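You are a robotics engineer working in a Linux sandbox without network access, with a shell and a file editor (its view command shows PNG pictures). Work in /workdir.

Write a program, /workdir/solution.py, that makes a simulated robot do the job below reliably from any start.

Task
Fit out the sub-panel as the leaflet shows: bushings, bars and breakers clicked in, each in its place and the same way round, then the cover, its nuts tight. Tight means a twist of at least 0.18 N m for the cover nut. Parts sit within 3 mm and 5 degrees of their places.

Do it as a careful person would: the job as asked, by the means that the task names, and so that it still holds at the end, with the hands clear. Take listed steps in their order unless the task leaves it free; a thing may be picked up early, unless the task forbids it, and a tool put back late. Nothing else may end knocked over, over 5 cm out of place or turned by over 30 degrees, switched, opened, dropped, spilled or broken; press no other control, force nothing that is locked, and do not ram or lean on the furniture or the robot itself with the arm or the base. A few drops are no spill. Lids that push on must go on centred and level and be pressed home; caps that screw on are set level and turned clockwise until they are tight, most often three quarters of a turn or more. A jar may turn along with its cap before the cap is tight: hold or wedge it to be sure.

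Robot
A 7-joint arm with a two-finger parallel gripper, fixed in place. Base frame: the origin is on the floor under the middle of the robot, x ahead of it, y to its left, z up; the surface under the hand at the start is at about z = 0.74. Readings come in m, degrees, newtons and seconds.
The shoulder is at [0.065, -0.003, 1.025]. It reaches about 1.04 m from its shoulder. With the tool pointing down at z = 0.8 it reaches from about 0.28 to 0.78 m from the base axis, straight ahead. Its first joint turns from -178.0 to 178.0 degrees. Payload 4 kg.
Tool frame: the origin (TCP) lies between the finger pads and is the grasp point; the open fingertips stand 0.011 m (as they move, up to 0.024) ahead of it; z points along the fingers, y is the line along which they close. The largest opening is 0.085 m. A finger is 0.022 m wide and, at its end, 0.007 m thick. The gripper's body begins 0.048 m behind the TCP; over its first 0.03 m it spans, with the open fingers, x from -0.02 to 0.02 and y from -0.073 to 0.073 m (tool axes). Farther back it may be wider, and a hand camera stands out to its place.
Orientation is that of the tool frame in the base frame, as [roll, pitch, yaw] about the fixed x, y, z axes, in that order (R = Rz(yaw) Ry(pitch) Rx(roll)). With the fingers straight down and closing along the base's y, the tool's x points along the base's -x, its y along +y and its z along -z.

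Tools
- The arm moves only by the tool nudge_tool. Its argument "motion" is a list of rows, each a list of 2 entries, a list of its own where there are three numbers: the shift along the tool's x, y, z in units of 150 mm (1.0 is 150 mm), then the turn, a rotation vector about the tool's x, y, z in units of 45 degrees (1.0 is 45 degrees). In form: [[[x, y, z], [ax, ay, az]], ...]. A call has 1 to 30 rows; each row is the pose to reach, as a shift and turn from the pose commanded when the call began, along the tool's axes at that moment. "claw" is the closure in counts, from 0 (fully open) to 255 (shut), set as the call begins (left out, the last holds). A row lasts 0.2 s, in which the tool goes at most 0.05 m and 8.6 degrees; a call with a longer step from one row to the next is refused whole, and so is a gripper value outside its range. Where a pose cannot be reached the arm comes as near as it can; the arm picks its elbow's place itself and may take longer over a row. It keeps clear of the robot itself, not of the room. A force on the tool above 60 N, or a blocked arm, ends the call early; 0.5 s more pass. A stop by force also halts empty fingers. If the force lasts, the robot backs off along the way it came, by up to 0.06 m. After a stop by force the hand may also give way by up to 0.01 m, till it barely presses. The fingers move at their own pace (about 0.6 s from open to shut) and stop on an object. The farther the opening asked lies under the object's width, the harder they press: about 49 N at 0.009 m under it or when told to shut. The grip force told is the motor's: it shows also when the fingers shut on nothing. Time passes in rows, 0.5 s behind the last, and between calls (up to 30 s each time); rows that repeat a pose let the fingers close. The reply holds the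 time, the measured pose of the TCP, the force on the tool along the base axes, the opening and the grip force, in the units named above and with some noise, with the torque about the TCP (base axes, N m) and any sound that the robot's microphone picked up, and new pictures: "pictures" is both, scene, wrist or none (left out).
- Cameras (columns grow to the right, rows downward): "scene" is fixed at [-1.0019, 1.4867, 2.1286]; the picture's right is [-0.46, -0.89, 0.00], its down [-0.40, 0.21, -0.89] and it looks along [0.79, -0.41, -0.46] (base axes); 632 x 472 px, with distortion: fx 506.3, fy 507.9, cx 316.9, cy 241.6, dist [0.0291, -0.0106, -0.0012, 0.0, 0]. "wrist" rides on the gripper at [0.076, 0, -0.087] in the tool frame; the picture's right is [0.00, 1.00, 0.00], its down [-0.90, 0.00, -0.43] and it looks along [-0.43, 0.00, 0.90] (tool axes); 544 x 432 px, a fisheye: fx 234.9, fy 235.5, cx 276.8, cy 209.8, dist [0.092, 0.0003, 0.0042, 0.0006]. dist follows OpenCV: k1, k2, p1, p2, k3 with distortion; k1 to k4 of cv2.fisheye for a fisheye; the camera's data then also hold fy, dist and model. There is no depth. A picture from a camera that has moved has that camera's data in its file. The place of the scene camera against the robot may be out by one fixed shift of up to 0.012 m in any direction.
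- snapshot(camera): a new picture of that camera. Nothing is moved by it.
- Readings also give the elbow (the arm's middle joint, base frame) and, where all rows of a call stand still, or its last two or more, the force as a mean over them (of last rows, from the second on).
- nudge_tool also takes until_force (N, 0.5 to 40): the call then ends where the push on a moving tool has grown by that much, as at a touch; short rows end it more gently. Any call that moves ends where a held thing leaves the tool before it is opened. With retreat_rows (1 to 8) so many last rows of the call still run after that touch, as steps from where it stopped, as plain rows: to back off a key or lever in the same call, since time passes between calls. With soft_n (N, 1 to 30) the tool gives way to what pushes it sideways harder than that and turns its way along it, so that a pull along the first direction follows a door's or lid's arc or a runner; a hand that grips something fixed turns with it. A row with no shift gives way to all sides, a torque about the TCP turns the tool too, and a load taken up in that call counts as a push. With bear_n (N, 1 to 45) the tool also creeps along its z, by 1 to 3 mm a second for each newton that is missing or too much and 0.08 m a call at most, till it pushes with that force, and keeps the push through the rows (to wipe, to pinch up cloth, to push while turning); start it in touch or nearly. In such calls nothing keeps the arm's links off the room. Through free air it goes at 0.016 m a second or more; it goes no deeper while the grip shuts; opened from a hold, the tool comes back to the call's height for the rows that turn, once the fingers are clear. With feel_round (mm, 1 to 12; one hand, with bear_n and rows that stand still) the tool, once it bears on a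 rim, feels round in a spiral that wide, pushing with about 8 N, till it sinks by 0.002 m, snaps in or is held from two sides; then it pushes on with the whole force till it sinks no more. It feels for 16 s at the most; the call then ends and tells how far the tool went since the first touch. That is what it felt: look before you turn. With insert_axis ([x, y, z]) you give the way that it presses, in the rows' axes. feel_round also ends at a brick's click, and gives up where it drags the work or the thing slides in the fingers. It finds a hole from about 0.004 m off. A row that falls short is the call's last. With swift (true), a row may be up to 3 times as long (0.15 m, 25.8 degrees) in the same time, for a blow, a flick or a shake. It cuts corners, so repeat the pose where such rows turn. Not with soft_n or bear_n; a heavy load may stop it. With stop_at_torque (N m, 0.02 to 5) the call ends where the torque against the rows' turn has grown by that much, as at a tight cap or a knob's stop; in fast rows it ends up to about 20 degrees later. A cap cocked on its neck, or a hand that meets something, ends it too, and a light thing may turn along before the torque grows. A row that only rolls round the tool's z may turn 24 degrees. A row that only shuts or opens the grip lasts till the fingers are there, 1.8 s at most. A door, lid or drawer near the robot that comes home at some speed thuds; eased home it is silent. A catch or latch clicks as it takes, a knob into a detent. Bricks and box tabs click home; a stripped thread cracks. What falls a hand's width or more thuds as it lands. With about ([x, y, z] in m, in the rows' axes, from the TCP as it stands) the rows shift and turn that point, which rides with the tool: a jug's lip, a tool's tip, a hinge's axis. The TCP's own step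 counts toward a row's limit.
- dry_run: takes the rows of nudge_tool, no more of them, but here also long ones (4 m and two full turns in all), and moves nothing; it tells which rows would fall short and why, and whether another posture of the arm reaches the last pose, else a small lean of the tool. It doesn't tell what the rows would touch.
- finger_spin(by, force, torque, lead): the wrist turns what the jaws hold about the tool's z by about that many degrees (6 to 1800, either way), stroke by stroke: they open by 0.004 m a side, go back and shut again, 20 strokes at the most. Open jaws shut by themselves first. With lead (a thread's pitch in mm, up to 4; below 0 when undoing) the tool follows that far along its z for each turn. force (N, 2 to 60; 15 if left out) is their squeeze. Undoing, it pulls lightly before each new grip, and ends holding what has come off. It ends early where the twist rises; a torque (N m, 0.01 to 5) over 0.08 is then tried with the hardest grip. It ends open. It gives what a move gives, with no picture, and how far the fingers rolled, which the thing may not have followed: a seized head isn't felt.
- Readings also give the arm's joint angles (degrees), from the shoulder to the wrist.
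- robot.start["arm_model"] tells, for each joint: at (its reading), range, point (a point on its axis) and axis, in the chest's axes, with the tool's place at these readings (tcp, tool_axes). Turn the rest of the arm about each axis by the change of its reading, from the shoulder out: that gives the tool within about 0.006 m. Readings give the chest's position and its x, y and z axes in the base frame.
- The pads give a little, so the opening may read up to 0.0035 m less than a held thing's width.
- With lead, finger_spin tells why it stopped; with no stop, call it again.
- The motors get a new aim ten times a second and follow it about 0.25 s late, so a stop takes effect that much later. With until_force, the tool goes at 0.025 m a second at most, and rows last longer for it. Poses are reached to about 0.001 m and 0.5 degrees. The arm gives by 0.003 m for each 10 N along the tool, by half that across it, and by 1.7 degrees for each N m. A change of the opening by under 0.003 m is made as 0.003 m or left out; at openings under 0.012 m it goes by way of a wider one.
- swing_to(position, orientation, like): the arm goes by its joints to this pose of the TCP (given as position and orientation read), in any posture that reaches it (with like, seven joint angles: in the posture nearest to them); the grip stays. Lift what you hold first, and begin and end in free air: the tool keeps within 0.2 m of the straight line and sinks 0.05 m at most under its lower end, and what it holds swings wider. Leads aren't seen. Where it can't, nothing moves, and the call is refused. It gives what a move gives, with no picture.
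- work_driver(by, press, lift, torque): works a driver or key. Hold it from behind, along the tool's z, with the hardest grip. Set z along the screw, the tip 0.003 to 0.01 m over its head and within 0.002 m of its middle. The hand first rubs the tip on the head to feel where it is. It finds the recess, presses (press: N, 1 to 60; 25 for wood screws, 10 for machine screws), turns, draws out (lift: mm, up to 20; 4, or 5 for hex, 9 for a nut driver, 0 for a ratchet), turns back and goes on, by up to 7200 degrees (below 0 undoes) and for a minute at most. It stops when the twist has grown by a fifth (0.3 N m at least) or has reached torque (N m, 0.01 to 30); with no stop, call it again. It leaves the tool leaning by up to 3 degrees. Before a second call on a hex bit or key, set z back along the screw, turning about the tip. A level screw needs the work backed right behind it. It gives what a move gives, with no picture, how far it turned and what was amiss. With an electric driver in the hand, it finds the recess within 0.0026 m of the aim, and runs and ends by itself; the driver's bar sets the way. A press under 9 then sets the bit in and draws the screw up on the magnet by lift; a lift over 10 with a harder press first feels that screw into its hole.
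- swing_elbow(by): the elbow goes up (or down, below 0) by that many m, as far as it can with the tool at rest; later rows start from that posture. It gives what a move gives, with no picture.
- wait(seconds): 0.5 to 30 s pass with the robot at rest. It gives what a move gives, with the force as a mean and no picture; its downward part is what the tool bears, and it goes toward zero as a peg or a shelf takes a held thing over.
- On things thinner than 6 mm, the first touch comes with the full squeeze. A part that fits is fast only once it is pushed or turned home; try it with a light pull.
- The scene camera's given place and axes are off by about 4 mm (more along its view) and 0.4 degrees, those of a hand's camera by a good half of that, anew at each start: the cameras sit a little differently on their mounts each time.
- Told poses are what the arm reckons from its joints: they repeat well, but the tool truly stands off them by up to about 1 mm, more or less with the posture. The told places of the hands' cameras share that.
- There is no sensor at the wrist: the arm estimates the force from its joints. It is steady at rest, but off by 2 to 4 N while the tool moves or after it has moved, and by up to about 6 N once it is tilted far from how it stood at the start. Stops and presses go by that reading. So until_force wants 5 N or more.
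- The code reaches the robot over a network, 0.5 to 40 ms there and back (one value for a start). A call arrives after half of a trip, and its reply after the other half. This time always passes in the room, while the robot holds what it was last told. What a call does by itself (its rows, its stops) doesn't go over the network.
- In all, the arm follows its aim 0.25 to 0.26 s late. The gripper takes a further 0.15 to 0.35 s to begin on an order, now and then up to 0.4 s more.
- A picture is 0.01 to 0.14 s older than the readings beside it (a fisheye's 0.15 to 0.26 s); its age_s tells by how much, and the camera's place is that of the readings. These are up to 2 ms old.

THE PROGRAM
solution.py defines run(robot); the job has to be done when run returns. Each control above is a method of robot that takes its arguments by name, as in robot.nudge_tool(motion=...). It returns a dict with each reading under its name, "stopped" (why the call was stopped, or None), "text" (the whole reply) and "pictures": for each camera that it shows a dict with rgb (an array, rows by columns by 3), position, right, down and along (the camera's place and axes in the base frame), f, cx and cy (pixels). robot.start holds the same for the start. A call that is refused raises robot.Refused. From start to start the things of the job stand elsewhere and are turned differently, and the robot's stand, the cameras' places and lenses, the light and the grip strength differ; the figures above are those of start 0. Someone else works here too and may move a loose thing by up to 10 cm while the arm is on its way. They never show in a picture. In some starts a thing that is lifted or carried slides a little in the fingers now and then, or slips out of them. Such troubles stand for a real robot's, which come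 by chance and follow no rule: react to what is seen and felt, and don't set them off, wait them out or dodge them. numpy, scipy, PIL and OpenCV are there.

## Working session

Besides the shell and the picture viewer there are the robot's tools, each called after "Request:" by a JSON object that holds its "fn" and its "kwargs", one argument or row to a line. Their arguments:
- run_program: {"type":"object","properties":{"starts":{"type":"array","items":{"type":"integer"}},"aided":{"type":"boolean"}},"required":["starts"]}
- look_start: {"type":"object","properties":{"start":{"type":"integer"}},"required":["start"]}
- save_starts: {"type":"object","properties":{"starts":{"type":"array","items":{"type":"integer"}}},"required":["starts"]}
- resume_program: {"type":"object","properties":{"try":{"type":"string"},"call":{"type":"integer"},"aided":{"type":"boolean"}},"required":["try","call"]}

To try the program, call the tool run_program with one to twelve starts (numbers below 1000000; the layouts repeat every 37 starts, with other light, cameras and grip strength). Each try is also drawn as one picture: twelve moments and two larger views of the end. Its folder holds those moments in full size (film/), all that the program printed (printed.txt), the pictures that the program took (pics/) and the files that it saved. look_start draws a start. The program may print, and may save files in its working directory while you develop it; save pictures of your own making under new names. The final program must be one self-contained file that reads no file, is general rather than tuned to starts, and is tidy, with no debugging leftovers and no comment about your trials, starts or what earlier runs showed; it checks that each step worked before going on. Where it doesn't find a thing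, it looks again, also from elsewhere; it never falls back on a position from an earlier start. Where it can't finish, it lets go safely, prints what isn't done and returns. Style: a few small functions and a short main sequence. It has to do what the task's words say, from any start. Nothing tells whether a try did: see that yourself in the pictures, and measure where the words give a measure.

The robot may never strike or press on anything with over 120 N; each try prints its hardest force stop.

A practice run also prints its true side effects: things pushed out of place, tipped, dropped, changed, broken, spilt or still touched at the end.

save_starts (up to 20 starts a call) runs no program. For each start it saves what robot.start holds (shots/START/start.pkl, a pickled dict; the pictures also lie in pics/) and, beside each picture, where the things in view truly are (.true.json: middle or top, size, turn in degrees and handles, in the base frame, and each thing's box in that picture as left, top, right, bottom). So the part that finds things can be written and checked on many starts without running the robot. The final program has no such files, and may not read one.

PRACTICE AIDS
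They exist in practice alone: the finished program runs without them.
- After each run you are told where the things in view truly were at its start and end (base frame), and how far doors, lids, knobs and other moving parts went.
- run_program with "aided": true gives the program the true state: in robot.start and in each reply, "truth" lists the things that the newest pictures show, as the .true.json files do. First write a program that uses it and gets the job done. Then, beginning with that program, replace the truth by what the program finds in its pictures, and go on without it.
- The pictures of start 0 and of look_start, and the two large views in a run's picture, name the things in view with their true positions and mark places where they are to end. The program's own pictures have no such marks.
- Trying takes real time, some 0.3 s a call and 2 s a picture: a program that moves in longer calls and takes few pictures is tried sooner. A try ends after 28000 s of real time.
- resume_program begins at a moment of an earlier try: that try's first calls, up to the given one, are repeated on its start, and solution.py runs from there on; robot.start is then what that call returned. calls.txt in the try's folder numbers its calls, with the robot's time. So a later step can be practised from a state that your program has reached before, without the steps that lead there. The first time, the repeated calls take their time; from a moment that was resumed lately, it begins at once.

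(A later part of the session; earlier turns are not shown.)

```bash
cd /workdir; cat src/a_geom.py src/b_shapes.py
```

```text
"""Fit out the sub-panel: bushings, bars, breakers, cover and cover nuts.

Every thing has a simple solid model. Its pose comes from fitting that model to pictures of the hand camera.
Grasps are planned against a height map of the bench; a part that lies on its side, or cannot be reached the
right way, is first set down on a free spot and taken anew. Lengths are metres and angles degrees; only the
drawings of the shapes are in millimetres. A pose is a 4 x 4 matrix.
"""
import copy
import functools
import itertools
from collections import Counter
from contextlib import suppress

import cv2
import numpy as np
from scipy import ndimage
from scipy.spatial.transform import Rotation

BENCH_Z = 0.74
SHOULDER = np.array([0.06, 0.0, 1.025])
X, Y, Z = np.eye(3)
RANDOM = np.random.default_rng(0)


class Trouble(Exception):
    """A step did not work."""


class FellShort(Trouble):
    """The arm could not take a pose in free air."""


class CanMoved(Trouble):
    """The can is not where it was."""


def note(*words): print(*[np.round(w, 2).tolist() if isinstance(w, (np.ndarray, float, np.floating)) else w for w in words], file=open("log.txt", "a"))  #dbg
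def off(a, b): return "%s %s" % (((a - b)[:3, 3] * 1000).round(1), rotation_of(a @ inverse(b)).round(1))  #dbg
# ---------------------------------------------------------------- poses

def shift(x=0.0, y=0.0, z=0.0):
    pose = np.eye(4)
    pose[:3, 3] = x, y, z
    return pose


def turn(axis, degrees=1.0):
    pose = np.eye(4)
    pose[:3, :3] = Rotation.from_rotvec(np.multiply(axis, degrees), degrees=True).as_matrix()
    return pose


def inverse(pose):
    return np.linalg.inv(pose)


def carry(pose, points):
    """Points of a frame (or of each of many frames) in the outer frame."""
    return points @ np.swapaxes(pose[..., :3, :3], -1, -2) + pose[..., None, :3, 3]


def rotation_of(pose):
    return Rotation.from_matrix(pose[..., :3, :3]).as_rotvec(degrees=True)


def norm(vectors):
    return np.sqrt(np.einsum("...k,...k", vectors, vectors))


def largest(vectors):
    return np.maximum(np.maximum(vectors[..., 0], vectors[..., 1]), vectors[..., 2])


def unit(vectors):
    return vectors / (norm(vectors)[..., None] + 1e-12)


def heading(degrees):
    return turn(Z, degrees)[:3, 0]


def gap(a, b):
    """Distance and angle between two poses."""
    return norm(a[:3, 3] - b[:3, 3]), norm(rotation_of(inverse(a) @ b))


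def lean(pose):
    """Angle between a pose's z and the vertical."""
    return np.degrees(np.arccos(np.clip(pose[..., 2, 2], -1, 1)))


def lattice(*axes):
    return np.stack(np.meshgrid(*axes, indexing="ij"), -1).reshape(-1, len(axes))


def spread(low, high, step):
    return np.linspace(low, high, int(np.ceil((high - low) / step - 1e-6)) + 1)


# ---------------------------------------------------------------- shapes

# Mean and spread of each paint: log brightness, red minus green, green minus blue (see colour_features).
PAINTS = {
    "bench": ((0.00, 0.168, 0.25), (0.25, 0.03, 0.04)),
    "wood": ((0.22, 0.13, 0.235), (0.28, 0.03, 0.04)),
    "rim": ((0.05, 0.20, 0.24), (0.40, 0.035, 0.04)),
    "black": ((-0.90, 0.04, 0.04), (0.30, 0.06, 0.07)),
    "grey": ((0.05, -0.01, 0.00), (0.30, 0.04, 0.05)),
    "shaded": ((-0.45, -0.02, 0.00), (0.45, 0.04, 0.05)),
    "white": ((0.35, 0.02, 0.04), (0.35, 0.04, 0.05)),
    "pale": ((0.15, 0.01, 0.03), (0.40, 0.05, 0.06)),
    "brass": ((0.05, 0.21, 0.50), (0.40, 0.11, 0.10)),
    "copper": ((-0.10, 0.45, 0.26), (0.50, 0.15, 0.07)),
    "yellow": ((0.00, 0.27, 0.73), (0.40, 0.08, 0.15)),
    "dark": ((-0.85, 0.04, 0.05), (0.35, 0.08, 0.12)),
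    "blue": ((-0.30, -0.29, -0.57), (0.35, 0.09, 0.15)),
    "green": ((-0.35, -0.52, 0.48), (0.35, 0.17, 0.10)),
    "red": ((-0.30, 1.00, 0.01), (0.40, 0.28, 0.07)),
}
PAINT = {name: index for index, name in enumerate(PAINTS)}
PAINT_MEAN, PAINT_SPREAD = np.array(list(PAINTS.values()), np.float32).transpose(1, 0, 2)


def box(paint, x, y, z, axis=-1):
    """A block; each extent is a (low, high) pair or a half size."""
    return PAINT[paint], axis, [np.sort(e) if np.ndim(e) else (-e, e) for e in (x, y, z)]


def around(middle, half):
    return middle - half, middle + half


def rod(paint, x, y, radius, z):
    """A cylinder along z."""
    return box(paint, around(x, radius), around(y, radius), z, axis=2)


class Shape:
    """A solid made of blocks and cylinders."""

    def __init__(self, *solids):
        self.solids = solids
        self.paint = np.array([s[0] for s in solids])
        self.axis = np.array([s[1] for s in solids])
        self.low, self.high = np.array([s[2] for s in solids], float).transpose(2, 0, 1) / 1000
        self.middle, self.half = (self.low + self.high) / 2, (self.high - self.low) / 2
        self.radial = (self.axis[:, None] >= 0) & (self.axis[:, None] != np.arange(3))
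        self.corners = lattice(*zip(self.low.min(0), self.high.max(0)))
        self.centre = self.corners.mean(0)
        self.radius = norm(self.corners[0] - self.centre)

    def shifted(self, offset):
        return [(paint, axis, extents + 1000 * offset[:, None]) for paint, axis, extents in self.solids]

    def cast(self, origins, rays):
        """For each ray: the distance to the solid that it meets (or inf), that solid (or -1) and its face."""
        rays = np.where(abs(rays) < 1e-6, 1e-6, rays).astype(np.float32)
        origins = np.broadcast_to(origins, rays.shape).astype(np.float32)
        depth, solid, face = np.full(len(rays), np.inf), np.full(len(rays), -1), np.zeros(len(rays), int)
        for index, (middle, half, radial) in enumerate(zip(self.middle, self.half, self.radial)):
            offset = middle.astype(np.float32) - origins
            mid, reach = offset / rays, half.astype(np.float32) / abs(rays)
            enter, leave = mid - reach, mid + reach
            at = np.flatnonzero(largest(enter) <= -largest(-leave))
            enter, leave = enter[at], leave[at]
            if radial.any():
                ray, off = rays[at][:, radial], offset[at][:, radial]
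                square = (ray * ray).sum(1)
                nearest = (ray * off).sum(1) / square
                inside = half[radial][0] ** 2 - ((off - ray * nearest[:, None]) ** 2).sum(1)
                chord = np.sign(inside) * np.sqrt(abs(inside) / square)
                enter[:, radial], leave[:, radial] = (nearest - chord)[:, None], (nearest + chord)[:, None]
            first = largest(enter)
            hit = (first <= -largest(-leave)) & (first > 0) & (first < depth[at])
            depth[at[hit]], solid[at[hit]], face[at[hit]] = first[hit], index, enter[hit].argmax(1)
        return depth, solid, face

    def distances(self, points):
        """Signed distances of points from each solid."""
        offset = abs(points[..., None, :] - self.middle)
        over = np.where(self.radial, norm(offset * self.radial)[..., None], offset) - self.half
        outside = np.maximum(over, 0) * np.where(self.radial, np.sqrt(0.5), 1)
        return norm(outside) + np.minimum(largest(over), 0)

    def distance(self, points):
        return self.distances(points).min(-1)

    @functools.cache
    def skin(self, step):
        """Points all over the surface."""
        points = []
        for low, high, middle, half, radial in zip(self.low, self.high, self.middle, self.half, self.radial):
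            offset = lattice(*[spread(a, b, step) for a, b in zip(low, high)]) - middle
            offset = offset[(abs(offset) > half - 1e-9).any(1)]
            if radial.any():
                offset[:, radial] = unit(offset[:, radial]) * abs(offset[:, radial]).max(1, keepdims=True)
            points.append(offset + middle)
        points = np.concatenate(points)
        return points[self.distance(points) > -1e-4]

    @functools.cache
    def creases(self):
        """Points on the edges, each with the edge's direction."""
        step, edges = max(0.002, self.radius / 40), []
        for middle, half, axis in zip(self.middle, self.half, self.axis):
            for k in range(3) if axis < 0 else [axis]:
                along, u, v = np.roll(np.eye(3), -k, 0)
                if axis < 0:
                    places = spread(-half[k], half[k], step)[1:-1]
                    edges += [(middle + t * along + half * (a * u + b * v), along)
                              for t in places for a in (-1, 1) for b in (-1, 1)]
                else:
                    count = max(6, int(2 * np.pi * (half @ u) / step))
                    edges += [(middle + half * (end * along + np.cos(a) * u + np.sin(a) * v), np.cos(a) * v - np.sin(a) * u)
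                              for a in np.arange(count) * 2 * np.pi / count for end in (-1, 1)]
        edges = np.array(edges)
        return edges[self.distance(edges[:, 0]) > -1e-4]

    def edges(self, eye):
        """The creases and, as seen from the eye, the outlines of the cylinders."""
        edges = []
        for middle, half, axis, radial in zip(self.middle, self.half, self.axis, self.radial):
            if axis >= 0 and half[axis] > 0.0015:
                along, toward = np.eye(3)[axis], (eye - middle) * radial
                facing = min(half[radial][0] / norm(toward), 1)
                side = np.cross(along, unit(toward)) * np.sqrt(1 - facing ** 2)
                edges += [(middle + t * along + half * (facing * unit(toward) + sign * side), along)
                          for t in spread(-half[axis], half[axis], 0.0015)[1:-1] for sign in (-1, 1)]
        return np.concatenate([self.creases(), np.reshape(edges, (-1, 2, 3))])


def breaker(paint, toggle, poles=1, extra=()):
    half = 12.5 * poles - 0.4
    screws = [rod("brass", 25 * k - 12.5 * (poles - 1), 29, 4, (53.5, 55)) for k in range(poles)]
    holes = [box("dark", around(25 * k - 12.5 * (poles - 1), 4), (37, 37.6), (37, 44)) for k in range(poles)]
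    return Shape(box(paint, half, 37.5, (10, 53.5)), box(paint, half, 21, (53.5, 70)), box(paint, half - 2.5, 25, (0, 10)),
                 box(toggle, half - 4.2, (-7.5, -1), (70, 79)), box("white", 10, (-19.5, -11), (70, 70.1)),
                 *screws, *holes, *extra)


def bar(paint, screw):
    places = np.linspace(-30, 30, 6)
    return Shape(box(paint, 37.5, 6, (0, 19.6)), *[rod(screw, x, 0, 3, (19.6, 21.2)) for x in places],
                 *[box("dark", around(x, 1.9), 6.1, around(12.6, 1.9), axis=1) for x in places])


def frame(paint, x, y, wall, z):
    """Four walls inside the given outline."""
    (left, right), (front, back) = x, y
    return [box(paint, x, (front, front + wall), z), box(paint, x, (back - wall, back), z),
            box(paint, (left, left + wall), y, z), box(paint, (right - wall, right), y, z)]


def board(*fittings):
    return Shape(box("wood", 135, 150, (0, 6)), *frame("rim", (-135, 135), (-150, 150), 6, (0, 12)), *fittings)


SLOT_X = 25.4 * (np.arange(8) - 3.5)
SOCKET_X, SOCKET_Y = (-60, 0, 60), -77
HOLDER_X, HOLDER_Y = 48, 68
STUDS = [(x, y) for x in (-108, 108) for y in (-93, 93)]

SHAPES = {
    "can": Shape(
        box("shaded", 125, 110, (0, 2)), *frame("shaded", (-125, 125), (-110, 110), 2.8, (0, 70)),
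        *[box("grey", (x * 96 / 108, x * 124 / 108), (y * 81 / 93, y * 109 / 93), (67, 70)) for x, y in STUDS],
        *[rod("pale", x, y, 2.9, (70, 82.5)) for x, y in STUDS],
        box("black", 105.3, 26, (0, 12)), box("black", 105.3, (-46.3, -26), (0, 21.5)), box("black", 105.3, (26, 42.3), (0, 21.5)),
        *[box("black", around(x, 2.6), 26, (0, 21.5)) for x in 25.4 * np.arange(-4, 5)],
        *[box("copper", around(x, 5.1), 18.1, (12, 12.4)) for x in SLOT_X],
        *[rod("grey", x, SOCKET_Y, 15, (0, 22)) for x in SOCKET_X],
        *[rod("black", x, SOCKET_Y, 10.5, (22, 22.1)) for x in SOCKET_X],
        *[solid for paint, x in (("white", -HOLDER_X), ("green", HOLDER_X)) for solid in (
            box(paint, around(x, 41), around(HOLDER_Y, 9.4), (0, 30)),
            *frame(paint, around(x, 41), around(HOLDER_Y, 9.4), 2.7, (30, 36)))]),
    "cover": Shape(
        box("grey", 125, (23.5, 110), (0, 2)), box("grey", 125, (-110, -23.5), (0, 2)),
        box("grey", (-125, -103.3), 23.5, (0, 2)), box("grey", (103.3, 125), 23.5, (0, 2)),
        box("black", 30, around(-45, 4.8), (2, 22)), box("black", 30, around(45, 4.8), (2, 22)),
        box("white", (-30, 70), (64.7, 94.7), (2, 2.1)), rod("yellow", -64, 69, 10, (2, 2.1)),
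        *[rod("black", x, y, 4, (2, 2.1)) for x, y in STUDS]),
    "bushing": Shape(rod("blue", 0, 0, 11.7, (13, 34.3)), rod("blue", 0, 0, 14.3, (9, 13)), rod("blue", 0, 0, 9.7, (1, 9)),
                     rod("black", 0, 0, 6.8, (34.3, 34.4))),
    "ground bar": bar("brass", "green"),
    "neutral bar": bar("pale", "pale"),
    "double breaker": breaker("black", "yellow", poles=2),
    "lighting breaker": breaker("black", "blue"),
    "outlet breaker": breaker("pale", "red"),
    "arc fault breaker": breaker("pale", "dark", extra=[box("green", 6, (8, 17), (70, 72))]),
    "nut": Shape(rod("black", 0, 0, 12.5, (5, 15)), rod("brass", 0, 0, 8, (0.1, 5)), rod("black", 0, 0, 2.8, (0, 1))),
    "parts board": board(
        *[box("wood", (-125, end), around(y, 5.5), (6, 15.5)) for y, end in ((127, 125), (62.5, 125), (19.6, 15), (-44.8, 15))],
        *[rod("wood", x, -108.6, 16.6, (6, 15)) for x in (-80, 0, 80)]),
    "cover board": board(*[box("wood", around(x, 4.5), (-59, 125), (6, 18)) for x in (-70, 70)]),
    "leaflet": Shape(box("white", 210, (0, 297), (-3, 0)),
                     *[box("white", 208, (0.58 * z, 297 - 1.73 * z), (-z - 16, 16 - z)) for z in (19, 51, 83, 112)]),
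}

ROUND = ("bushing", "nut")
TWINS = ("lighting breaker", "outlet breaker", "arc fault breaker")
```

```bash
cd /workdir; cat src/c_vision.py
```

```text
# ---------------------------------------------------------------- pictures

BENCH_COLOUR = np.array([1.17, 1.0, 0.74])
TO_OPPONENT = np.array([[1 / 3, 1, 0], [1 / 3, -1, 1], [1 / 3, 0, -1]])


def colour_features(colour):
    """Log brightness and two hues from brightness, red minus green and green minus blue."""
    level = colour[..., :1] + np.float32(0.07)
    return np.concatenate([np.log(level), colour[..., 1:] / level], -1)


def likeness(features, paint):
    """How well colours suit a paint, from 0 to 1."""
    off = (features - PAINT_MEAN[paint]) / PAINT_SPREAD[paint]
    return (1 + np.einsum("...k,...k", off, off) / 8) ** -3


class View:
    """A picture of the hand camera. All views share the correction of the camera's mount."""
    mount = np.eye(4)

    def __init__(self, picture, blind=()):
        self.rgb = np.ascontiguousarray(picture["rgb"], np.uint8)
        self.told = shift(*picture["position"])
        self.told[:3, :3] = Rotation.from_matrix(np.transpose([picture[k] for k in ("right", "down", "along")])).as_matrix()
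        self.focal = np.array([picture["f"], picture["fy"]])
        self.centre = np.array([picture["cx"], picture["cy"]])
        angles = np.linspace(0, 1.6, 801)
        self.lens = angles, angles * np.polyval([*picture["dist"][::-1], 1], angles ** 2)
        self.clear = np.zeros(self.rgb.shape[:2], np.uint8)
        cv2.circle(self.clear, self.centre.astype(int), int(1.11 * picture["f"]), 1, -1)
        self.clear[[0, -1]] = self.clear[:, [0, -1]] = 0
        for points in blind:
            cv2.fillConvexPoly(self.clear, cv2.convexHull(self.project(points).astype(np.int32)), 0)
        self.clear = cv2.erode(self.clear, np.ones((5, 5)))
        self.balance = self.balance_on_bench()

    @property
    def pose(self):
        return self.told @ View.mount

    @property
    def eye(self):
        return self.pose[:3, 3]

    def balance_on_bench(self):
        """The matrix that takes the picture's colours to those of a bench in standard light."""
        colours = self.rgb[::4, ::4][self.clear[::4, ::4] > 0].astype(float)
        level, red, yellow = colour_features(colours @ TO_OPPONENT / 140).T
        tan = (abs(level) < 0.6) & (abs(red - 0.18) < 0.1) & (abs(yellow - 0.28) < 0.1)
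        bench = np.median(colours[tan], 0) if tan.sum() > 100 else 140 * BENCH_COLOUR
        return ((BENCH_COLOUR / bench)[:, None] * TO_OPPONENT).astype(np.float32)

    def project(self, points):
        pose = self.pose
        local = (points - pose[:3, 3]) @ pose[:3, :3]
        aside = np.hypot(local[..., 0], local[..., 1]) + 1e-9
        bent = np.interp(np.arctan2(aside, local[..., 2]), *self.lens)
        return local[..., :2] * (bent / aside)[..., None] * self.focal + self.centre

    def rays(self, pixels):
        flat = (pixels - self.centre) / self.focal
        angle = np.interp(norm(flat), *self.lens[::-1])[..., None]
        return np.concatenate([unit(flat) * np.sin(angle), np.cos(angle)], -1) @ self.pose[:3, :3].T

    def shows(self, pixels):
        column, row = np.moveaxis(np.clip(pixels + 0.5, 0, np.array(self.clear.shape[::-1]) - 1).astype(int), -1, 0)
        return self.clear[row, column] > 0

    def colours(self, pixels):
        """Brightness, red minus green and green minus blue at a table of pixels."""
        return cv2.remap(self.rgb, pixels.astype(np.float32), None, cv2.INTER_CUBIC) @ self.balance


class Thing:
    """A shape at a pose; flat if it rests squarely, fast once it is fixed in its seat."""

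    def __init__(self, kind, pose, shape=None):
        self.kind, self.shape, self.pose = kind, shape or SHAPES[kind], pose
        self.flat = self.fast = False

    @property
    def centre(self):
        return carry(self.pose, self.shape.centre[None])[0]

    def cast(self, eye, rays):
        back = inverse(self.pose)
        return self.shape.cast(carry(back, eye[None]), rays @ back[:3, :3].T)


def backdrop(things, eye, rays):
    """Distance and paint of what the rays meet among the things, or else on the bench."""
    depth, paint = np.full(len(rays), np.inf), np.full(len(rays), PAINT["bench"])
    for thing in things:
        toward = thing.centre - eye
        near = np.flatnonzero(toward @ toward - np.maximum(rays @ toward, 0) ** 2 < thing.shape.radius ** 2)
        if len(near):
            distance, solid, _ = thing.cast(eye, rays[near])
            nearer = distance < depth[near]
            depth[near[nearer]], paint[near[nearer]] = distance[nearer], thing.shape.paint[solid[nearer]]
    return depth, paint


# ---------------------------------------------------------------- fitting a shape to edges

def visible_edges(thing, view, others):
    """Edge points that the view should show: their places, pixels, normals, and the paints on their two sides."""
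    eye = view.eye
    edges = thing.shape.edges(carry(inverse(thing.pose), eye[None])[0])
    points = carry(thing.pose, edges[:, 0])
    pixels = view.project(points)
    along = view.project(points + 0.001 * edges[:, 1] @ thing.pose[:3, :3].T) - pixels
    keep = view.shows(pixels) & (norm(along) * norm(points - eye) > 0.0003 * view.focal[0])
    points, pixels, normals = points[keep], pixels[keep], unit(along[keep])[:, ::-1] * (1, -1)
    rays = view.rays(np.concatenate([pixels + side * normals for side in (-1.2, -0.1, 0.1, 1.2)]))
    depth, solid, face = (a.reshape(4, -1) for a in thing.cast(eye, rays))
    other_depth, other_paint = (a.reshape(4, -1) for a in backdrop(others, eye, rays))
    paint = np.where((solid >= 0) & (depth < other_depth + 0.003), thing.shape.paint[solid], other_paint)
    distance = norm(points - eye)
    keep = (depth[1:3].max(0) > distance - 0.001) & (other_depth[1:3].min(0) > distance - 0.003)
    keep &= (paint[1] != paint[2]) | (face[1] != face[2]) | (depth[1:3].max(0) > distance + 0.002)
    return points[keep], pixels[keep], normals[keep], paint[[0, 3]][:, keep]


def edge_clues(thing, view, others, reach):
    """For each visible edge point: its place, how its pixel moves with it, and where the picture has such edges."""
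    points, pixels, normals, paints = visible_edges(thing, view, others)
    if len(points) < 5:
        return None
    offsets = np.arange(-reach - 2, reach + 2.1, 0.5)
    across = pixels[:, None] + offsets[:, None] * normals[:, None]
    along = normals[:, None, ::-1] * (0.7, -0.7)
    colours = (view.colours(across + along) + view.colours(across - along)) / 2
    features = colour_features(colours)
    change = norm((colours[:, 4:-2] - colours[:, 2:-4]) * (1, 0.8, 0.8))
    left, centre, right = change[:, :-2], change[:, 1:-1], change[:, 2:]
    peak = (centre >= left) & (centre > right) & view.shows(across[:, 4:-4])
    places = offsets[4:-4] + 0.25 * (right - left) / np.maximum(2 * centre - left - right, 1e-6)
    contrast = centre / (colours[:, 4:-4, 0] + 0.25)
    suits = (0.1 + likeness(features[:, :-8], paints[0, :, None])) * (0.1 + likeness(features[:, 8:], paints[1, :, None]))
    strength = peak * suits * contrast ** 2 / (contrast ** 2 + 0.1 ** 2)
    best = np.argsort(-strength, 1)[:, :3]
    slopes = np.einsum("knj,nj->nk", view.project(points + 1e-4 * np.eye(3)[:, None]) - pixels, normals) / 1e-4
    return points, slopes, np.take_along_axis(places * peak, best, 1), np.take_along_axis(strength, best, 1)


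def twist_rates(points, slopes, pose):
    """How pixels move as their points follow a shift and turn along the axes of a pose."""
    return np.hstack([slopes @ pose[:3, :3], np.radians(np.cross(points - pose[:3, 3], slopes)) @ pose[:3, :3]])


def twist(step):
    return shift(*step[:3]) @ turn(step[3:])


def settle(rates, places, strengths, blurs, slack):
    """The step that brings most edge points onto edges, as the tolerance shrinks, and each point's match."""
    step = np.zeros(rates.shape[1])
    for blur in blurs:
        weights = strengths * np.exp(-0.5 * ((places - (rates @ step)[:, None]) / blur) ** 2)
        total = weights.sum(1) + 0.08
        match = weights.sum(1) / total
        step = np.linalg.solve(rates.T @ (rates * match[:, None]) / (8 * blur ** 2) + np.diag(slack ** -2),
                               rates.T @ ((weights * places).sum(1) / total) / (8 * blur ** 2))
    return step, match


def fit(thing, views, others=(), reaches=(8, 4, 2), slack=(0.01, 0.01, 0.01, 10, 10, 10), axes=np.eye(4)):
    """Move the thing until its edges lie on those of the pictures; gives the share of edges that do."""
    share = 0.0
    for reach in reaches:
        clues = [c for c in (edge_clues(thing, view, others, reach) for view in views) if c]
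        if not clues:
            break
        points, slopes, places, strengths = map(np.concatenate, zip(*clues))
        pivot = shift(*(thing.centre - axes[:3, 3])) @ axes
        step, match = settle(twist_rates(points, slopes, pivot), places, strengths,
                             np.geomspace(reach / 2, max(reach / 6, 0.5), 15), np.array(slack))
        thing.pose, share = pivot @ twist(step) @ inverse(pivot) @ thing.pose, match.mean()
    return share


def calibrate(can, views):
    """Fit the can and the camera's mount together."""
    slack = np.array([0.01, 0.01, 1e-6, 1e-3, 1e-3, 5, 0.003, 0.003, 0.003, 0.4, 0.4, 0.4])
    for reach in (8, 4, 2, 2):
        clues = [(view, *clue) for view in views if (clue := edge_clues(can, view, [], reach))]
        rates = [np.hstack([twist_rates(points, slopes, can.pose), -twist_rates(points, slopes, view.pose)])
                 for view, points, slopes, _, _ in clues]
        places, strengths = (np.concatenate(column) for column in list(zip(*clues))[3:])
        step, match = settle(np.vstack(rates), places, strengths, np.geomspace(reach / 2, max(reach / 6, 0.5), 15), slack)
        can.pose, View.mount = can.pose @ twist(step[:6]), View.mount @ twist(step[6:])
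    return match.mean()
```

```bash
cd /workdir; cat src/d_search.py
```

```text
# ---------------------------------------------------------------- finding things by their colours

FURNITURE = ["leaflet", "parts board", "cover board"]
SLIDING = (0.01, 0.01, 1e-6, 1e-3, 1e-3, 5)


def akin(kind, other):
    return kind == other or (kind in TWINS and other in TWINS)


def resting(kind, rotation):
    """The pose in which a shape so turned rests on the origin, with its middle above it."""
    shape = SHAPES[kind]
    x, y, _ = carry(rotation, shape.centre[None])[0]
    return shift(-x, -y, -carry(rotation, shape.skin(0.01))[:, 2].min()) @ rotation


@functools.cache
def ways_to_rest(kind, rare=False):
    """Upright first, then lying; and, if asked for, the ways that only a fall brings about."""
    if kind == "leaflet":
        return [shift(y=-0.074) @ turn(X, 60)]
    lying = {"breaker": [turn(Y, 90), turn(Y, -90)], "bar": [turn(X, 90)], "bushing": [turn(Y, 97)]}
    fallen = {"breaker": [turn(X, 90), turn(X, -90)], "bushing": [turn(Y, 180)], "nut": [turn(Y, 90), turn(Y, 180)]}
    sort = kind.split()[-1]
    return [resting(kind, rotation) for rotation in [np.eye(4)] + lying.get(sort, []) + fallen.get(sort, []) * rare]


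def from_above(thing, step):
    """Points of the thing's upper surface, and their paints."""
    corners = carry(thing.pose, thing.shape.corners)
    points = lattice(*[np.arange(a + step / 2, b, step) for a, b in zip(corners.min(0)[:2], corners.max(0))], [2.0])
    back = inverse(thing.pose)
    depth, solid, _ = thing.shape.cast(carry(back, points), np.tile(-back[:3, 2], (len(points), 1)))
    return points[solid >= 0] - depth[solid >= 0, None] * Z, thing.shape.paint[solid[solid >= 0]]


def remembered(method):
    def recall(self, *key):
        if (method, key) not in self.memory:
            self.memory[method, key] = method(self, *key)
        return self.memory[method, key]
    return recall


class Survey:
    """What some views show around a spot that the known things do not explain."""

    def __init__(self, views, things, middle, reach, cell):
        self.views, self.things, self.cell, self.known, self.memory = views, things, cell, [], {}
        steps = np.arange(-reach, reach, cell)
        self.floor = lattice(middle[0] + steps, middle[1] + steps, [BENCH_Z + 0.003]).reshape(len(steps), -1, 3)
        for view in views:
            height, width = view.clear.shape
            pixels = lattice(np.arange(0, height, 2.0), np.arange(0, width, 2.0))[:, ::-1]
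            features = colour_features(cv2.pyrDown(view.rgb) @ view.balance)
            depth, paint = (a.reshape(features.shape[:2]) for a in backdrop(things, view.eye, view.rays(pixels)))
            depth = np.minimum(depth, 9) * view.clear[::2, ::2]
            self.known.append((features, depth.astype(np.float32), likeness(features, paint), paint))

    @remembered
    def sights(self, level):
        """For each view: where it shows the cells at that height, and whether it does."""
        points, sights = self.floor + level * self.cell * Z, []
        for view, (_, depth, *_) in zip(self.views, self.known):
            pixels = (view.project(points) / 2).astype(np.float32)
            sights.append((pixels, cv2.remap(depth, pixels, None, cv2.INTER_NEAREST) > norm(points - view.eye) - 0.008))
        return sights

    @remembered
    def gains(self, paint):
        return [likeness(features, paint) - explained for features, _, explained, _ in self.known]

    @remembered
    def layer(self, paint, level):
        """How much the views speak for that paint in each cell at that height."""
        total, count = 0, 0.5
        for gain, (pixels, seen) in zip(self.gains(paint), self.sights(level)):
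            total, count = total + seen * cv2.remap(gain, pixels, None, cv2.INTER_LINEAR), count + seen
        return (total / count).astype(np.float32)

    def scores(self, kind, rest):
        """Turns of a shape that rests so, and how well it suits each cell at each turn."""
        points, paints = from_above(Thing(kind, rest), self.cell / 3)
        groups, group = np.unique(np.c_[paints, np.round(points[:, 2] / self.cell)], axis=0, return_inverse=True)
        half = int(norm(points[:, :2]).max() / self.cell) + 3
        yaws = [0] if kind in ROUND and lean(rest) < 1 else spread(0, 360, np.degrees(1.5 / half))[1:]
        scores = np.zeros((len(yaws), *self.floor.shape[:2]), np.float32)
        for score, yaw in zip(scores, yaws):
            kernels = np.zeros((len(groups), 2 * half + 1, 2 * half + 1), np.float32)
            np.add.at(kernels, (group, *np.round(carry(turn(Z, yaw), points)[:, :2].T / self.cell + half).astype(int)), 1)
            rings = ndimage.maximum_filter(kernels > 0, (1, 5, 5)) & ~kernels.any(0)
            for (paint, level), kernel in zip(groups.astype(int), kernels / len(points) - 0.8 * rings / rings.sum()):
                score += cv2.filter2D(self.layer(paint, level), -1, kernel, borderType=cv2.BORDER_CONSTANT)
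            if kind in FURNITURE:
                score *= unit(self.floor[..., :2]) @ heading(yaw + 90)[:2] > 0.4
        return yaws, scores

    def guesses(self, kind, rest, count):
        """A shape that rests so at its likeliest places, there in its likeliest turns."""
        yaws, scores = self.scores(kind, rest)
        best, found = scores.max(0) * (norm(self.floor[..., :2]) < (1.2 if kind == "leaflet" else 1.05)), []
        peaks = (scores == ndimage.maximum_filter(scores, (len(yaws) // 4 | 1, 5, 5), mode="wrap"))
        for _ in range(count):
            cell = np.unravel_index(best.argmax(), best.shape)
            near = norm(self.floor - self.floor[cell]) < 0.5 * SHAPES[kind].radius
            for k, i, j in np.argwhere(peaks & near & (scores > max(0.75 * best[cell], 0.06 if kind in FURNITURE else 0.3)))[:8]:
                found.append(Thing(kind, shift(*self.floor[i, j]) @ turn(Z, yaws[k]) @ rest))
            best[near] = peaks[:, near] = 0
        return found


def evidence(thing, views, others):
    """How much better the colours are explained with the thing than without it, as a share of its own size."""
    total = size = 1e-9
    for view in views:
        corners = view.project(carry(thing.pose, thing.shape.corners))
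        step = max(1, norm(np.ptp(corners, axis=0)) / 90)
        pixels = lattice(*[np.arange(a - 2, b + 3, step) for a, b in zip(corners.min(0), corners.max(0))])
        pixels = pixels[view.shows(pixels)]
        rays = view.rays(pixels)
        depth, solid, _ = thing.cast(view.eye, rays)
        hit = np.flatnonzero(solid >= 0)
        if len(hit):
            other_depth, other_paint = backdrop(others, view.eye, rays[hit])
            features, paint = colour_features(view.colours(pixels[None, hit])[0]), thing.shape.paint[solid[hit]]
            area = (depth[hit] * step / view.focal[0]) ** 2 * (depth[hit] < other_depth + 0.003)
            total += area * np.where(paint >= PAINT["yellow"], 3, 1) @ (likeness(features, paint) - likeness(features, other_paint))
            size += area.sum()
    return total, size


def overlap(thing, other):
    """The share of a thing's surface that lies deep inside another; all of it if they are one and the same."""
    if norm(thing.centre - other.centre) > thing.shape.radius + other.shape.radius:
        return 0.0
    points = carry(inverse(other.pose) @ thing.pose, thing.shape.skin(thing.shape.radius / 8))
    same = akin(thing.kind, other.kind) and norm(thing.centre - other.centre) < 0.01
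    return np.mean(other.shape.distance(points) < -0.003) + same


def off_rest(thing):
    """By how many degrees a thing is tilted from the nearest way to rest."""
    up = thing.pose[2, :3]
    if thing.kind in ROUND:
        return min(abs(lean(thing.pose) - lean(rest)) for rest in ways_to_rest(thing.kind))
    return min(np.degrees(np.arccos(min(abs(up) @ abs(rest[2, :3]), 1))) for rest in ways_to_rest(thing.kind))


def merit(thing, views, others, any_way):
    """How much speaks for a thing, after it is fitted once more; zero if too little does."""
    share = fit(thing, views, others, reaches=(3, 2), **freedom(thing))
    gain, size = evidence(thing, views, others)
    gain = size if thing.kind in FURNITURE else gain
    sound = share > 0.2 and gain > 0.15 * size and off_rest(thing) < (40 if thing.kind in ROUND else 25)
    sound |= any_way and share > 0.27 and gain > 0.06 * size
    return gain * share ** 2 if sound and all(overlap(thing, other) < 0.1 for other in others) else 0


def freedom(thing):
    """The can and the boards can only slide on the bench."""
    return {"slack": SLIDING} if thing.kind == "can" or "board" in thing.kind else {}


def lay_flat(thing, views, others):
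    """Take a thing to rest squarely on the bench or on a board, unless the pictures speak against that."""
    share = fit(thing, views, others, reaches=(2,))
    up = np.eye(3)[abs(thing.pose[2, :3]).argmax()] * np.sign(thing.pose[2, :3])
    if thing.kind in ROUND:
        rest = min(ways_to_rest(thing.kind, True), key=lambda rest: abs(lean(rest) - lean(thing.pose)))
        up = unit(thing.pose[2, :3] * (1, 1, 0)) * norm(rest[2, :2]) + Z * rest[2, 2]
    tilt = np.cross(thing.pose[:3, :3] @ unit(up), Z)
    flat = Thing(thing.kind, shift(*thing.centre) @ turn(unit(tilt), np.degrees(np.arcsin(norm(tilt)))) @ shift(*-thing.centre) @ thing.pose)
    lowest = carry(flat.pose, flat.shape.skin(0.01))[:, 2].min()
    rise = min(BENCH_Z + np.array([0, 0.006, 0.018 * (thing.kind == "cover")]) - lowest, key=abs)
    flat.pose[2, 3] += rise
    allowance = 0.8 if norm(tilt) < max(0.06, 0.002 / thing.shape.radius) and thing.kind != "cover" else 0.93
    if norm(tilt) < 0.35 and abs(rise) < 0.005:
        if fit(flat, views, others, reaches=(3, 2), slack=(0.01, 0.01, 0.0002, 1e-3, 1e-3, 5)) > allowance * share:
            thing.pose, thing.flat = flat.pose, True


def identify(thing, views, others):
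    """Among the kinds and ways round that have the same outline, take the one that the colours speak for."""
    flips = {"breaker": turn(Z, 180), "cover": turn(Z, 180), "bar": shift(z=0.0196) @ turn(X, 180)}
    if thing.kind.split()[-1] in flips and not ("bar" in thing.kind and lean(thing.pose) < 45):
        choices = [Thing(kind, pose) for kind in (TWINS if thing.kind in TWINS else [thing.kind])
                   for pose in (thing.pose, thing.pose @ flips[thing.kind.split()[-1]])]
        best = max(choices, key=lambda choice: evidence(choice, views, others)[0])
        thing.kind, thing.shape, thing.pose = best.kind, best.shape, best.pose


# ---------------------------------------------------------------- finding a thing that has fallen

def without_known(view, things, paints):
    """The view without the edges of the known things, and without what is printed on white."""
    view = copy.copy(view)
    view.clear = view.clear & (cv2.pyrUp(cv2.dilate(np.float32(paints == PAINT["white"]), np.ones((3, 3)))) < 0.3)
    for pixel in [p for thing in things for p in visible_edges(thing, view, [t for t in things if t is not thing])[1]]:
        cv2.circle(view.clear, (pixel + 0.5).astype(int), 2, 0, -1)
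    return view


def grain_of(view):
    """For every other pixel a matrix M, so that d M d tells how much speaks for an edge along d in space."""
    colours = cv2.GaussianBlur(view.rgb @ view.balance, (0, 0), 0.6)
    slopes = np.stack(np.gradient(colours * np.float32((1, 0.8, 0.8)), axis=(1, 0)), -1) / (colours[..., :1, None] + 0.25)
    across = np.swapaxes(slopes, 2, 3) @ slopes
    size = np.trace(across, axis1=2, axis2=3)[..., None, None]
    along = (size * np.eye(2) - 2 * across) / (size + 0.005) * view.clear[..., None, None]
    along = cv2.GaussianBlur(along.reshape(*view.clear.shape, 4), (0, 0), 1.5)[::2, ::2]
    rays = view.rays(2.0 * np.moveaxis(np.indices(along.shape[:2])[::-1], 0, -1))
    steps = unit(np.stack(np.gradient(rays, axis=(1, 0)), 2))
    return np.float32(np.swapaxes(steps, 2, 3) @ along.reshape(*rays.shape[:2], 2, 2) @ steps).reshape(*rays.shape[:2], 9)


class Fallen(Survey):
    """The search for a thing that may be turned any way at all, and have the colour of what it lies on."""

    def __init__(self, kind, views, things, middle, reach):
        self.kind, self.shape, self.terrain = kind, SHAPES[kind], Terrain(things)
        super().__init__(views, things, middle, reach, np.clip(self.shape.radius / 14, 0.004, 0.012))
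        self.fresh = [without_known(view, things, paints) for view, (*_, paints) in zip(views, self.known)]
        levels, grains = range(int(0.125 / self.cell)), [grain_of(view) for view in self.fresh]
        self.grain = np.stack([np.mean([seen[..., None] * cv2.remap(grain, pixels, None, cv2.INTER_LINEAR)
                                        for grain, (pixels, seen) in zip(grains, self.sights(level))], 0) for level in levels], 2)
        self.points, paints, self.lines = self.samples()
        paints, self.paints = np.unique(paints, return_inverse=True)
        seen = np.stack([np.mean([shown for _, shown in self.sights(level)], 0) for level in levels], 2)
        self.colours = np.array([np.stack([self.layer(paint, level) for level in levels], 2) * seen for paint in paints])

    def samples(self):
        """About the shape's middle: 120 points under its skin and 40 around it, their paints, and points on its edges."""
        shape = self.shape
        skin, lines = shape.skin(shape.radius / 12), shape.creases()
        paints = shape.paint[shape.distances(skin).argmin(-1)]
        weights = np.where(paints >= PAINT["yellow"], 3.0, 1.0)
        chosen = RANDOM.choice(len(skin), 120, p=weights / weights.sum())
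        halo = skin + 2 * max(self.cell, 0.005) * unit(skin - shape.centre)
        halo = RANDOM.choice(halo[shape.distance(halo) > self.cell], 40)
        lines = lines[np.median(shape.half, 1)[shape.distances(lines[:, 0]).argmin(-1)] > 0.003] - (shape.centre, (0, 0, 0))
        return (np.float32(np.vstack([0.85 * (skin[chosen] - shape.centre), halo - shape.centre])),
                np.r_[paints[chosen], [shape.paint[0]] * 40], np.float32(lines[::len(lines) // 100 or 1]))

    def cells(self, points):
        return np.ravel_multi_index(np.moveaxis((points / self.cell + 0.5).astype(int), -1, 0), self.grain.shape[:3], "clip")

    def by_edges(self, turns, places):
        backs = np.float32(turns.inv().as_matrix())
        grain, along = self.grain.reshape(-1, 3, 3)[self.cells(self.lines[:, 0] @ backs + places[:, None])], self.lines[:, 1] @ backs
        return np.einsum("nki,nkij,nkj->n", along, grain, along) / len(self.lines)

    def score(self, turns, places):
        """How well these poses suit the colours and the edges, and touch what is under them."""
        offsets = self.points @ np.float32(turns.inv().as_matrix())
        gains = self.colours.take(self.cells(offsets + places[:, None]) + self.paints * self.colours[0].size)
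        skin = offsets[:, :120] / 0.85 + places[:, None] + self.floor[0, 0]
        misplaced = np.maximum(self.terrain.above(skin).min(1) - 0.006, 0) + np.maximum(BENCH_Z - skin[..., 2].min(1), 0)
        return gains[:, :120].mean(1) - 0.5 * np.maximum(gains[:, 120:], 0).mean(1) + 3 * self.by_edges(turns, places) - 10 * misplaced

    def on_colours(self):
        """Random turns at the places where most is seen of the shape's main paint."""
        radius = self.shape.radius / self.cell
        filled = ndimage.uniform_filter(np.maximum(self.colours[self.paints[-1]], 0), max(int(0.5 * radius), 2))
        peaks = np.argwhere(filled == ndimage.maximum_filter(filled, int(0.7 * radius) | 1))
        places = np.repeat(peaks[np.argsort(-filled[tuple(peaks.T)])[:6]] * self.cell, 250, 0)
        return Rotation.random(len(places), random_state=RANDOM), places

    def on_edges(self):
        """The best of many random poses that lay one of the shape's edges along an edge in space."""
        cells = np.argsort(-norm(self.grain).ravel())[:20000]
        strengths, axes = np.linalg.eigh(self.grain.reshape(-1, 3, 3)[cells])
        weights = strengths[:, 2].astype(float) ** 4 + 1e-12
        for _ in range(15):
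            chosen, lines = RANDOM.choice(len(cells), 4000, p=weights / weights.sum()), RANDOM.choice(self.lines, 4000)
            turns, along = Rotation.random(4000, random_state=RANDOM), axes[chosen, :, 2] * RANDOM.choice((-1, 1), (4000, 1))
            turns = Rotation.from_rotvec(np.pi * unit(turns.apply(lines[:, 1]) + along)) * turns
            places = np.transpose(np.unravel_index(cells[chosen], self.grain.shape[:3])) * self.cell - turns.apply(lines[:, 0])
            best = np.argsort(-self.by_edges(turns, places) * (places[:, 2] > 0))[:100]
            yield turns[best], places[best]

    def tumbled(self, count):
        """The shape in the best of the poses that random changes lead to."""
        turns, places = zip(self.on_colours(), *self.on_edges())
        turns, places, shape = Rotation.concatenate(turns), np.vstack(places), self.shape
        scores, found, marks = self.score(turns, places), [], []
        for size in np.geomspace(0.4, 0.05, 40):
            changes = RANDOM.normal(0, size, (2, len(places), 3)) * RANDOM.random((2, len(places), 1))
            tried, moved = Rotation.from_rotvec(changes[0]) * turns, places + 0.4 * shape.radius * changes[1]
            better = (new := self.score(tried, moved)) > scores
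            turns[better], places[better], scores[better] = tried[better], moved[better], new[better]
        for index in np.argsort(-scores):
            pose = shift(*(self.floor[0, 0] + places[index])) @ turn(turns[index].as_rotvec(degrees=True)) @ shift(*-shape.centre)
            mark = carry(pose, shape.corners * ((0, 0, 1) if self.kind in ROUND else 1))
            if all(norm(mark - other).max() > 0.4 * shape.radius for other in marks):
                found, marks = found + [Thing(self.kind, pose)], marks + [mark]
            if len(found) == count:
                break
        return found

    def worth(self, thing):
        """Fit a guess; gives whether enough new edges and colours speak for it, and how much."""
        fit(thing, self.views, self.things, (8, 5, 3, 2))
        share = fit(Thing(self.kind, thing.pose), self.fresh, self.things, (2,), (1e-4,) * 3 + (0.1,) * 3)
        shown = np.mean([len(visible_edges(thing, view, self.things)[0]) for view in self.fresh]) / len(self.shape.creases())
        gain = np.divide(*evidence(thing, self.views, self.things))
        possible = carry(thing.pose, self.shape.skin(0.01))[:, 2].min() > BENCH_Z - 0.008 and all(overlap(thing, other) < 0.1 for other in self.things)
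        thing.m = share, share * shown, gain, possible  #dbg
        return possible and share + 0.3 * gain > 0.38 and share * shown > 0.04 and gain > -0.15, possible * share ** 2 * shown * (1 + gain)

    def find(self, guesses):
        """The best of these and its own guesses, fitted again and again from poses near by; None if it is not sound."""
        worths, centre = {guess: self.worth(guess) for guess in guesses + self.tumbled(14)}, self.shape.centre
        for size, count in ((8, 3), (6, 2), (3, 1)):
            for best in sorted(worths, key=lambda guess: worths[guess][1])[-count:]:
                flips = [turn(axis, 180) for axis in (X, Y, Z)] * (count == 2)
                for change in flips + [twist(RANDOM.normal(0, size, 6) * np.repeat((0.0003, 1), 3)) for _ in range(3)]:
                    guess = Thing(self.kind, best.pose @ shift(*centre) @ change @ shift(*-centre))
                    worths[guess] = self.worth(guess)
        best = max(worths, key=worths.get)
        note("  fallen", self.kind, best.centre * 1000, worths[best][0], np.array(best.m))  #dbg
        return best if worths[best][0] else None


def discover(kinds, views, things, middle, reach, hints=(), fallen=None):
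    """Such things of the listed kinds as the views show around a spot, besides the known ones.

    Hints are likely poses. One of the kind named as fallen is looked for in any pose at all, near the spot.
    """
    kinds, found = list(kinds), []
    survey = Survey(views, things, middle, reach, np.clip(min(SHAPES[k].radius for k in kinds) / 15, 0.005, 0.015))
    hints = [Thing(hint.kind, hint.pose.copy()) for hint in hints]
    guesses = hints + [guess for kind in dict.fromkeys(kinds) for rest in ways_to_rest(kind)
                       for guess in survey.guesses(kind, rest, len(kinds) + 3)]
    if fallen:
        likely = [Thing(fallen, guess.pose) for guess in guesses if guess.kind == fallen]
        found = list(filter(None, [Fallen(fallen, views, things, middle, min(reach, 0.22)).find(likely)]))
        kinds.remove(fallen)
        guesses = [guess for guess in guesses if guess.kind in kinds]
    for guess in guesses:
        if freedom(guess):
            guess.pose[2, 3] = BENCH_Z
        fit(guess, views, things + found, reaches=(8, 5), **freedom(guess))
    merits = {guess: merit(guess, views, things + found, guess in hints) for guess in guesses}
    while any(merits.values()):
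        best = max(merits, key=merits.get)
        found.append(best)
        kinds.remove(next(kind for kind in kinds if akin(kind, best.kind)))
        merits = {guess: merit(guess, views, things + found, guess in hints) if norm(guess.centre - best.centre) < 2.5 * best.shape.radius else old
                  for guess, old in merits.items() if old and guess is not best and any(akin(kind, guess.kind) for kind in kinds)}
    for thing in found:
        identify(thing, views, [other for other in things + found if other is not thing])
    return found
```

```bash
cd /workdir; cat src/e_arm.py
```

```text
# ---------------------------------------------------------------- arm and hand

UPPER_ARM, FOREARM, HAND = 0.4208, 0.3143, 0.3095
FULL_REACH = 0.722
OPEN = 0.085
DOWN = turn(Y, 180)
CAMERA = shift(0.076, 0, -0.087) @ turn(Y, -25.5) @ turn(Z, 90)


def wrist_of(tools):
    return tools[..., :3, 3] - HAND * tools[..., :3, 2] - SHOULDER


def joints_for(tools):
    """Joint angles for many tool poses, with the elbow up."""
    wrist = wrist_of(tools)
    span = norm(wrist)
    elbow = np.arccos(np.clip((span ** 2 - UPPER_ARM ** 2 - FOREARM ** 2) / (2 * UPPER_ARM * FOREARM), -1, 1))
    swing = np.arctan2(wrist[:, 1], wrist[:, 0])
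    lift = np.arccos(wrist[:, 2] / span) - np.arctan2(FOREARM * np.sin(elbow), UPPER_ARM + FOREARM * np.cos(elbow))
    hand = Rotation.from_euler("ZY", np.c_[swing, lift + elbow]).inv().as_matrix() @ tools[:, :3, :3] * (-1, -1, 1)
    return np.degrees(np.c_[swing, lift, 0 * lift, elbow, -np.arctan2(hand[:, 1, 2], hand[:, 0, 2]),
                            np.arccos(np.clip(hand[:, 2, 2], -1, 1)), -np.arctan2(hand[:, 2, 1], -hand[:, 2, 0])])


def tool_for(joints):
    swing, lift, _, elbow, roll, bend, spin = joints
    return (shift(*SHOULDER) @ turn(Z, swing) @ turn(Y, lift) @ shift(z=UPPER_ARM) @ turn(Y, elbow) @ shift(z=FOREARM)
            @ turn(Z, -roll) @ turn(Y, bend) @ shift(z=HAND) @ turn(Z, 180 - spin))


def reachable(tools):
    swing, _, _, elbow, roll, bend, spin = joints_for(tools).T
    return ((norm(wrist_of(tools)) < FULL_REACH) & (abs(swing) < 150) & (elbow < 138) & (abs(roll) < 110)
            & (bend > 14) & (bend < 112) & (abs(spin) < 152))


def tip_depth(opening):
    """How far the fingertips stand ahead of the tool's origin."""
    return np.sqrt(0.0575 ** 2 - (opening / 2 - 0.0057) ** 2) - 0.0332


def hand_blocks(opening):
    """The corners of convex blocks that enclose pads, fingers, palm, camera and wrist, in the tool frame."""
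    half, tip = opening / 2, tip_depth(opening)
    rings = [(0.011, half, half + 0.0075, tip), (0.011, half, half + 0.009, tip - 0.018),
             (0.0135, half, half + 0.016, tip - 0.0375), (0.0195, half, half + 0.031, tip - 0.045),
             (0.0195, 0.005, 0.062 + half * 0.3, -0.068), (0.0195, 0.005, 0.062 + half * 0.3, -0.095)]
    rings = [lattice((-x, x), (inner, outer), [z]) for x, inner, outer, z in rings]
    blocks = [np.vstack(pair) * (1, side, 1) for pair in itertools.pairwise(rings) for side in (-1, 1)]
    return blocks + [lattice((-0.032, 0.032), (-0.042, 0.042), (-0.063, -0.14)),
                     lattice((0.03, 0.095), (-0.025, 0.025), (-0.08, -0.13)),
                     lattice((-0.045, 0.045), (-0.045, 0.045), (-0.125, -0.36))]


def between(start, end, step=0.045, angle=8.0):
    """Poses on the straight way from one pose to another, without the first."""
    distance, degrees = gap(start, end)
    shares = spread(0, 1, 1 / max(distance / step, degrees / angle, 1))[1:]
    rotation = rotation_of(inverse(start) @ end)
    return [shift(*(s * (end - start)[:3, 3])) @ start @ turn(rotation, s) for s in shares]


def by_joints(start, end):
    """Poses on the way that the joints take from one pose to another, without the first."""
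    first, last = joints_for(np.array([start, end]))
    for count in itertools.count(1):
        poses = [tool_for(first + (last - first) * k / count) for k in range(count + 1)]
        if all(d < 0.04 and a < 7.5 for d, a in itertools.starmap(gap, itertools.pairwise(poses))):
            return poses[1:]


def within_reach(tool):
    """The pose, drawn toward the robot and set more upright as far as it has to be."""
    for _ in range(12):
        wrist = wrist_of(tool)
        excess = norm(wrist[:2]) - np.sqrt(FULL_REACH ** 2 - wrist[2] ** 2)
        tool = shift(*(-max(excess, 0) * unit(wrist[:2]))) @ tool
        too_bent = joints_for(tool[None])[0, 5] - 114
        if too_bent < 0.2:
            break
        tool = tool @ turn(unit(np.cross(tool[2, :3], Z)), min(too_bent, 8) / 2)
    return tool


class Arm:
    """The robot with its last reading, what it has heard, and an estimate of the pose that it was last told to take."""

    def __init__(self, robot):
        self.robot, self.reading, self.sounds = robot, robot.start, ""
        self.aim, self.trust = self.pose, 0
        self.calls = 0  #dbg

    @property
    def pose(self):
        pose = shift(*self.reading["position"])
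        pose[:3, :3] = Rotation.from_euler("xyz", self.reading["orientation"], degrees=True).as_matrix()
        return pose

    @property
    def opening(self):
        return self.reading["width"]

    @property
    def force(self):
        return np.array(self.reading.get("mean force", self.reading["force"]))

    def call(self, control, **arguments):
        try:
            self.reading = control(**arguments)
        except self.robot.Refused as refusal:
            raise Trouble(f"a call was refused ({refusal})") from None
        self.sounds += str(self.reading.get("heard", ""))
        self.calls += 1  #dbg
        if self.reading.get("heard") or self.reading["stopped"]: note("    !", self.calls, self.reading.get("heard", ""), (self.reading["stopped"] or "")[:70], self.reading["force"])  #dbg

    def send(self, poses, free=True, **options):
        """One call. Each move in free air ends with a small random miss, so many of them tell the aim better than one."""
        steps = inverse(self.aim) @ np.array(poses)
        rows = np.stack([steps[:, :3, 3] / 0.15, rotation_of(steps) / 45], 1)
        self.call(self.robot.nudge_tool, motion=rows.tolist(), **options)
        miss = inverse(poses[-1]) @ self.pose
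        if self.reading["stopped"] or "bear_n" in options or (free and norm(miss[:3, 3]) > 0.0025):
            self.aim, self.trust = self.pose, 0
        elif abs(rows).max() > 1e-6:
            self.trust = min(self.trust + free, 5)
            self.aim = poses[-1] @ twist(np.r_[miss[:3, 3], rotation_of(miss)] * free / max(self.trust, 1))
        if "left the tool" in (self.reading["stopped"] or ""):
            raise Trouble("a part slipped out of the fingers")

    def stay(self, rows=1, **options):
        self.send([self.aim] * rows, free=False, **options)

    def follow(self, poses, step=0.045, **options):
        """Go through poses in free air."""
        poses = [pose for pair in itertools.pairwise([self.aim] + poses) for pose in between(*pair, step)]
        for first in range(0, len(poses), 28):
            stretch = poses[first:first + 28]
            self.send(between(self.aim, stretch[0]) + stretch[1:], **options)
            if not self.reading["stopped"] and 0.004 < gap(self.pose, stretch[-1])[0] < 0.03:
                self.send(between(self.aim, stretch[-1]), **options)
            distance, degrees = gap(self.pose, stretch[-1])
            if self.reading["stopped"] or distance > 0.006 or degrees > 3:
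                note("    short", round(distance, 4), round(degrees, 1), self.reading["joint angles"], joints_for(stretch[-1][None]).round())  #dbg
                raise Trouble(self.reading["stopped"]) if self.reading["stopped"] else FellShort("the arm fell short")

    def sink(self, goal, up=Z):
        """Come down from above the goal, stopping at a touch; gives the way that is left."""
        for _ in range(3):
            height = max((self.aim - goal)[:3, 3] @ up, 0.001)
            way = [within_reach(shift(*(z * up)) @ goal) for z in spread(0, height, max(0.005, height / 25))[-2::-1]]
            self.send(between(self.aim, way[0]) + way[1:], until_force=9)
            left = (self.pose - goal)[:3, 3] @ up
            if not self.reading["stopped"] or left < 0.002 or left > height - 0.002:
                break
        return left

    def align(self, pose, points):
        """Nudge the hand until these points of its frame stand right above where that pose puts them."""
        for tries in range(14):
            if norm(carry(self.pose - pose, points)[:, :2]).max() < 0.00025 + 0.00004 * tries:
                break
            self.follow([shift(z=0.0005 * (tries % 2)) @ pose])

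    def bear(self, newtons, rows, **options):
        """Push straight down with that force."""
        self.stay(rows, bear_n=newtons, insert_axis=(-self.aim[2, :3]).tolist(), **options)

    def swing(self, pose):
        """Go to a pose with the elbow up."""
        self.call(self.robot.swing_to, position=pose[:3, 3].tolist(), like=joints_for(pose[None])[0].tolist(),
                  orientation=Rotation.from_matrix(pose[:3, :3]).as_euler("xyz", degrees=True).tolist())
        self.aim, self.trust = self.pose, 1

    def straighten(self):
        """Bring the elbow back up if it has strayed; gives how far it still stands to one side."""
        if abs(self.reading["joint angles"] - joints_for(self.pose[None])[0]).max() > 20:
            with suppress(Trouble):
                self.call(self.robot.swing_elbow, by=0.3)
                self.aim, self.trust = self.pose, 1
        return abs((self.reading["elbow"] - SHOULDER) @ unit(np.cross(Z, wrist_of(self.pose))))

    def grip(self, opening):
        self.stay(claw=int(np.clip(255 * (1 - opening / OPEN), 0, 255)))
```

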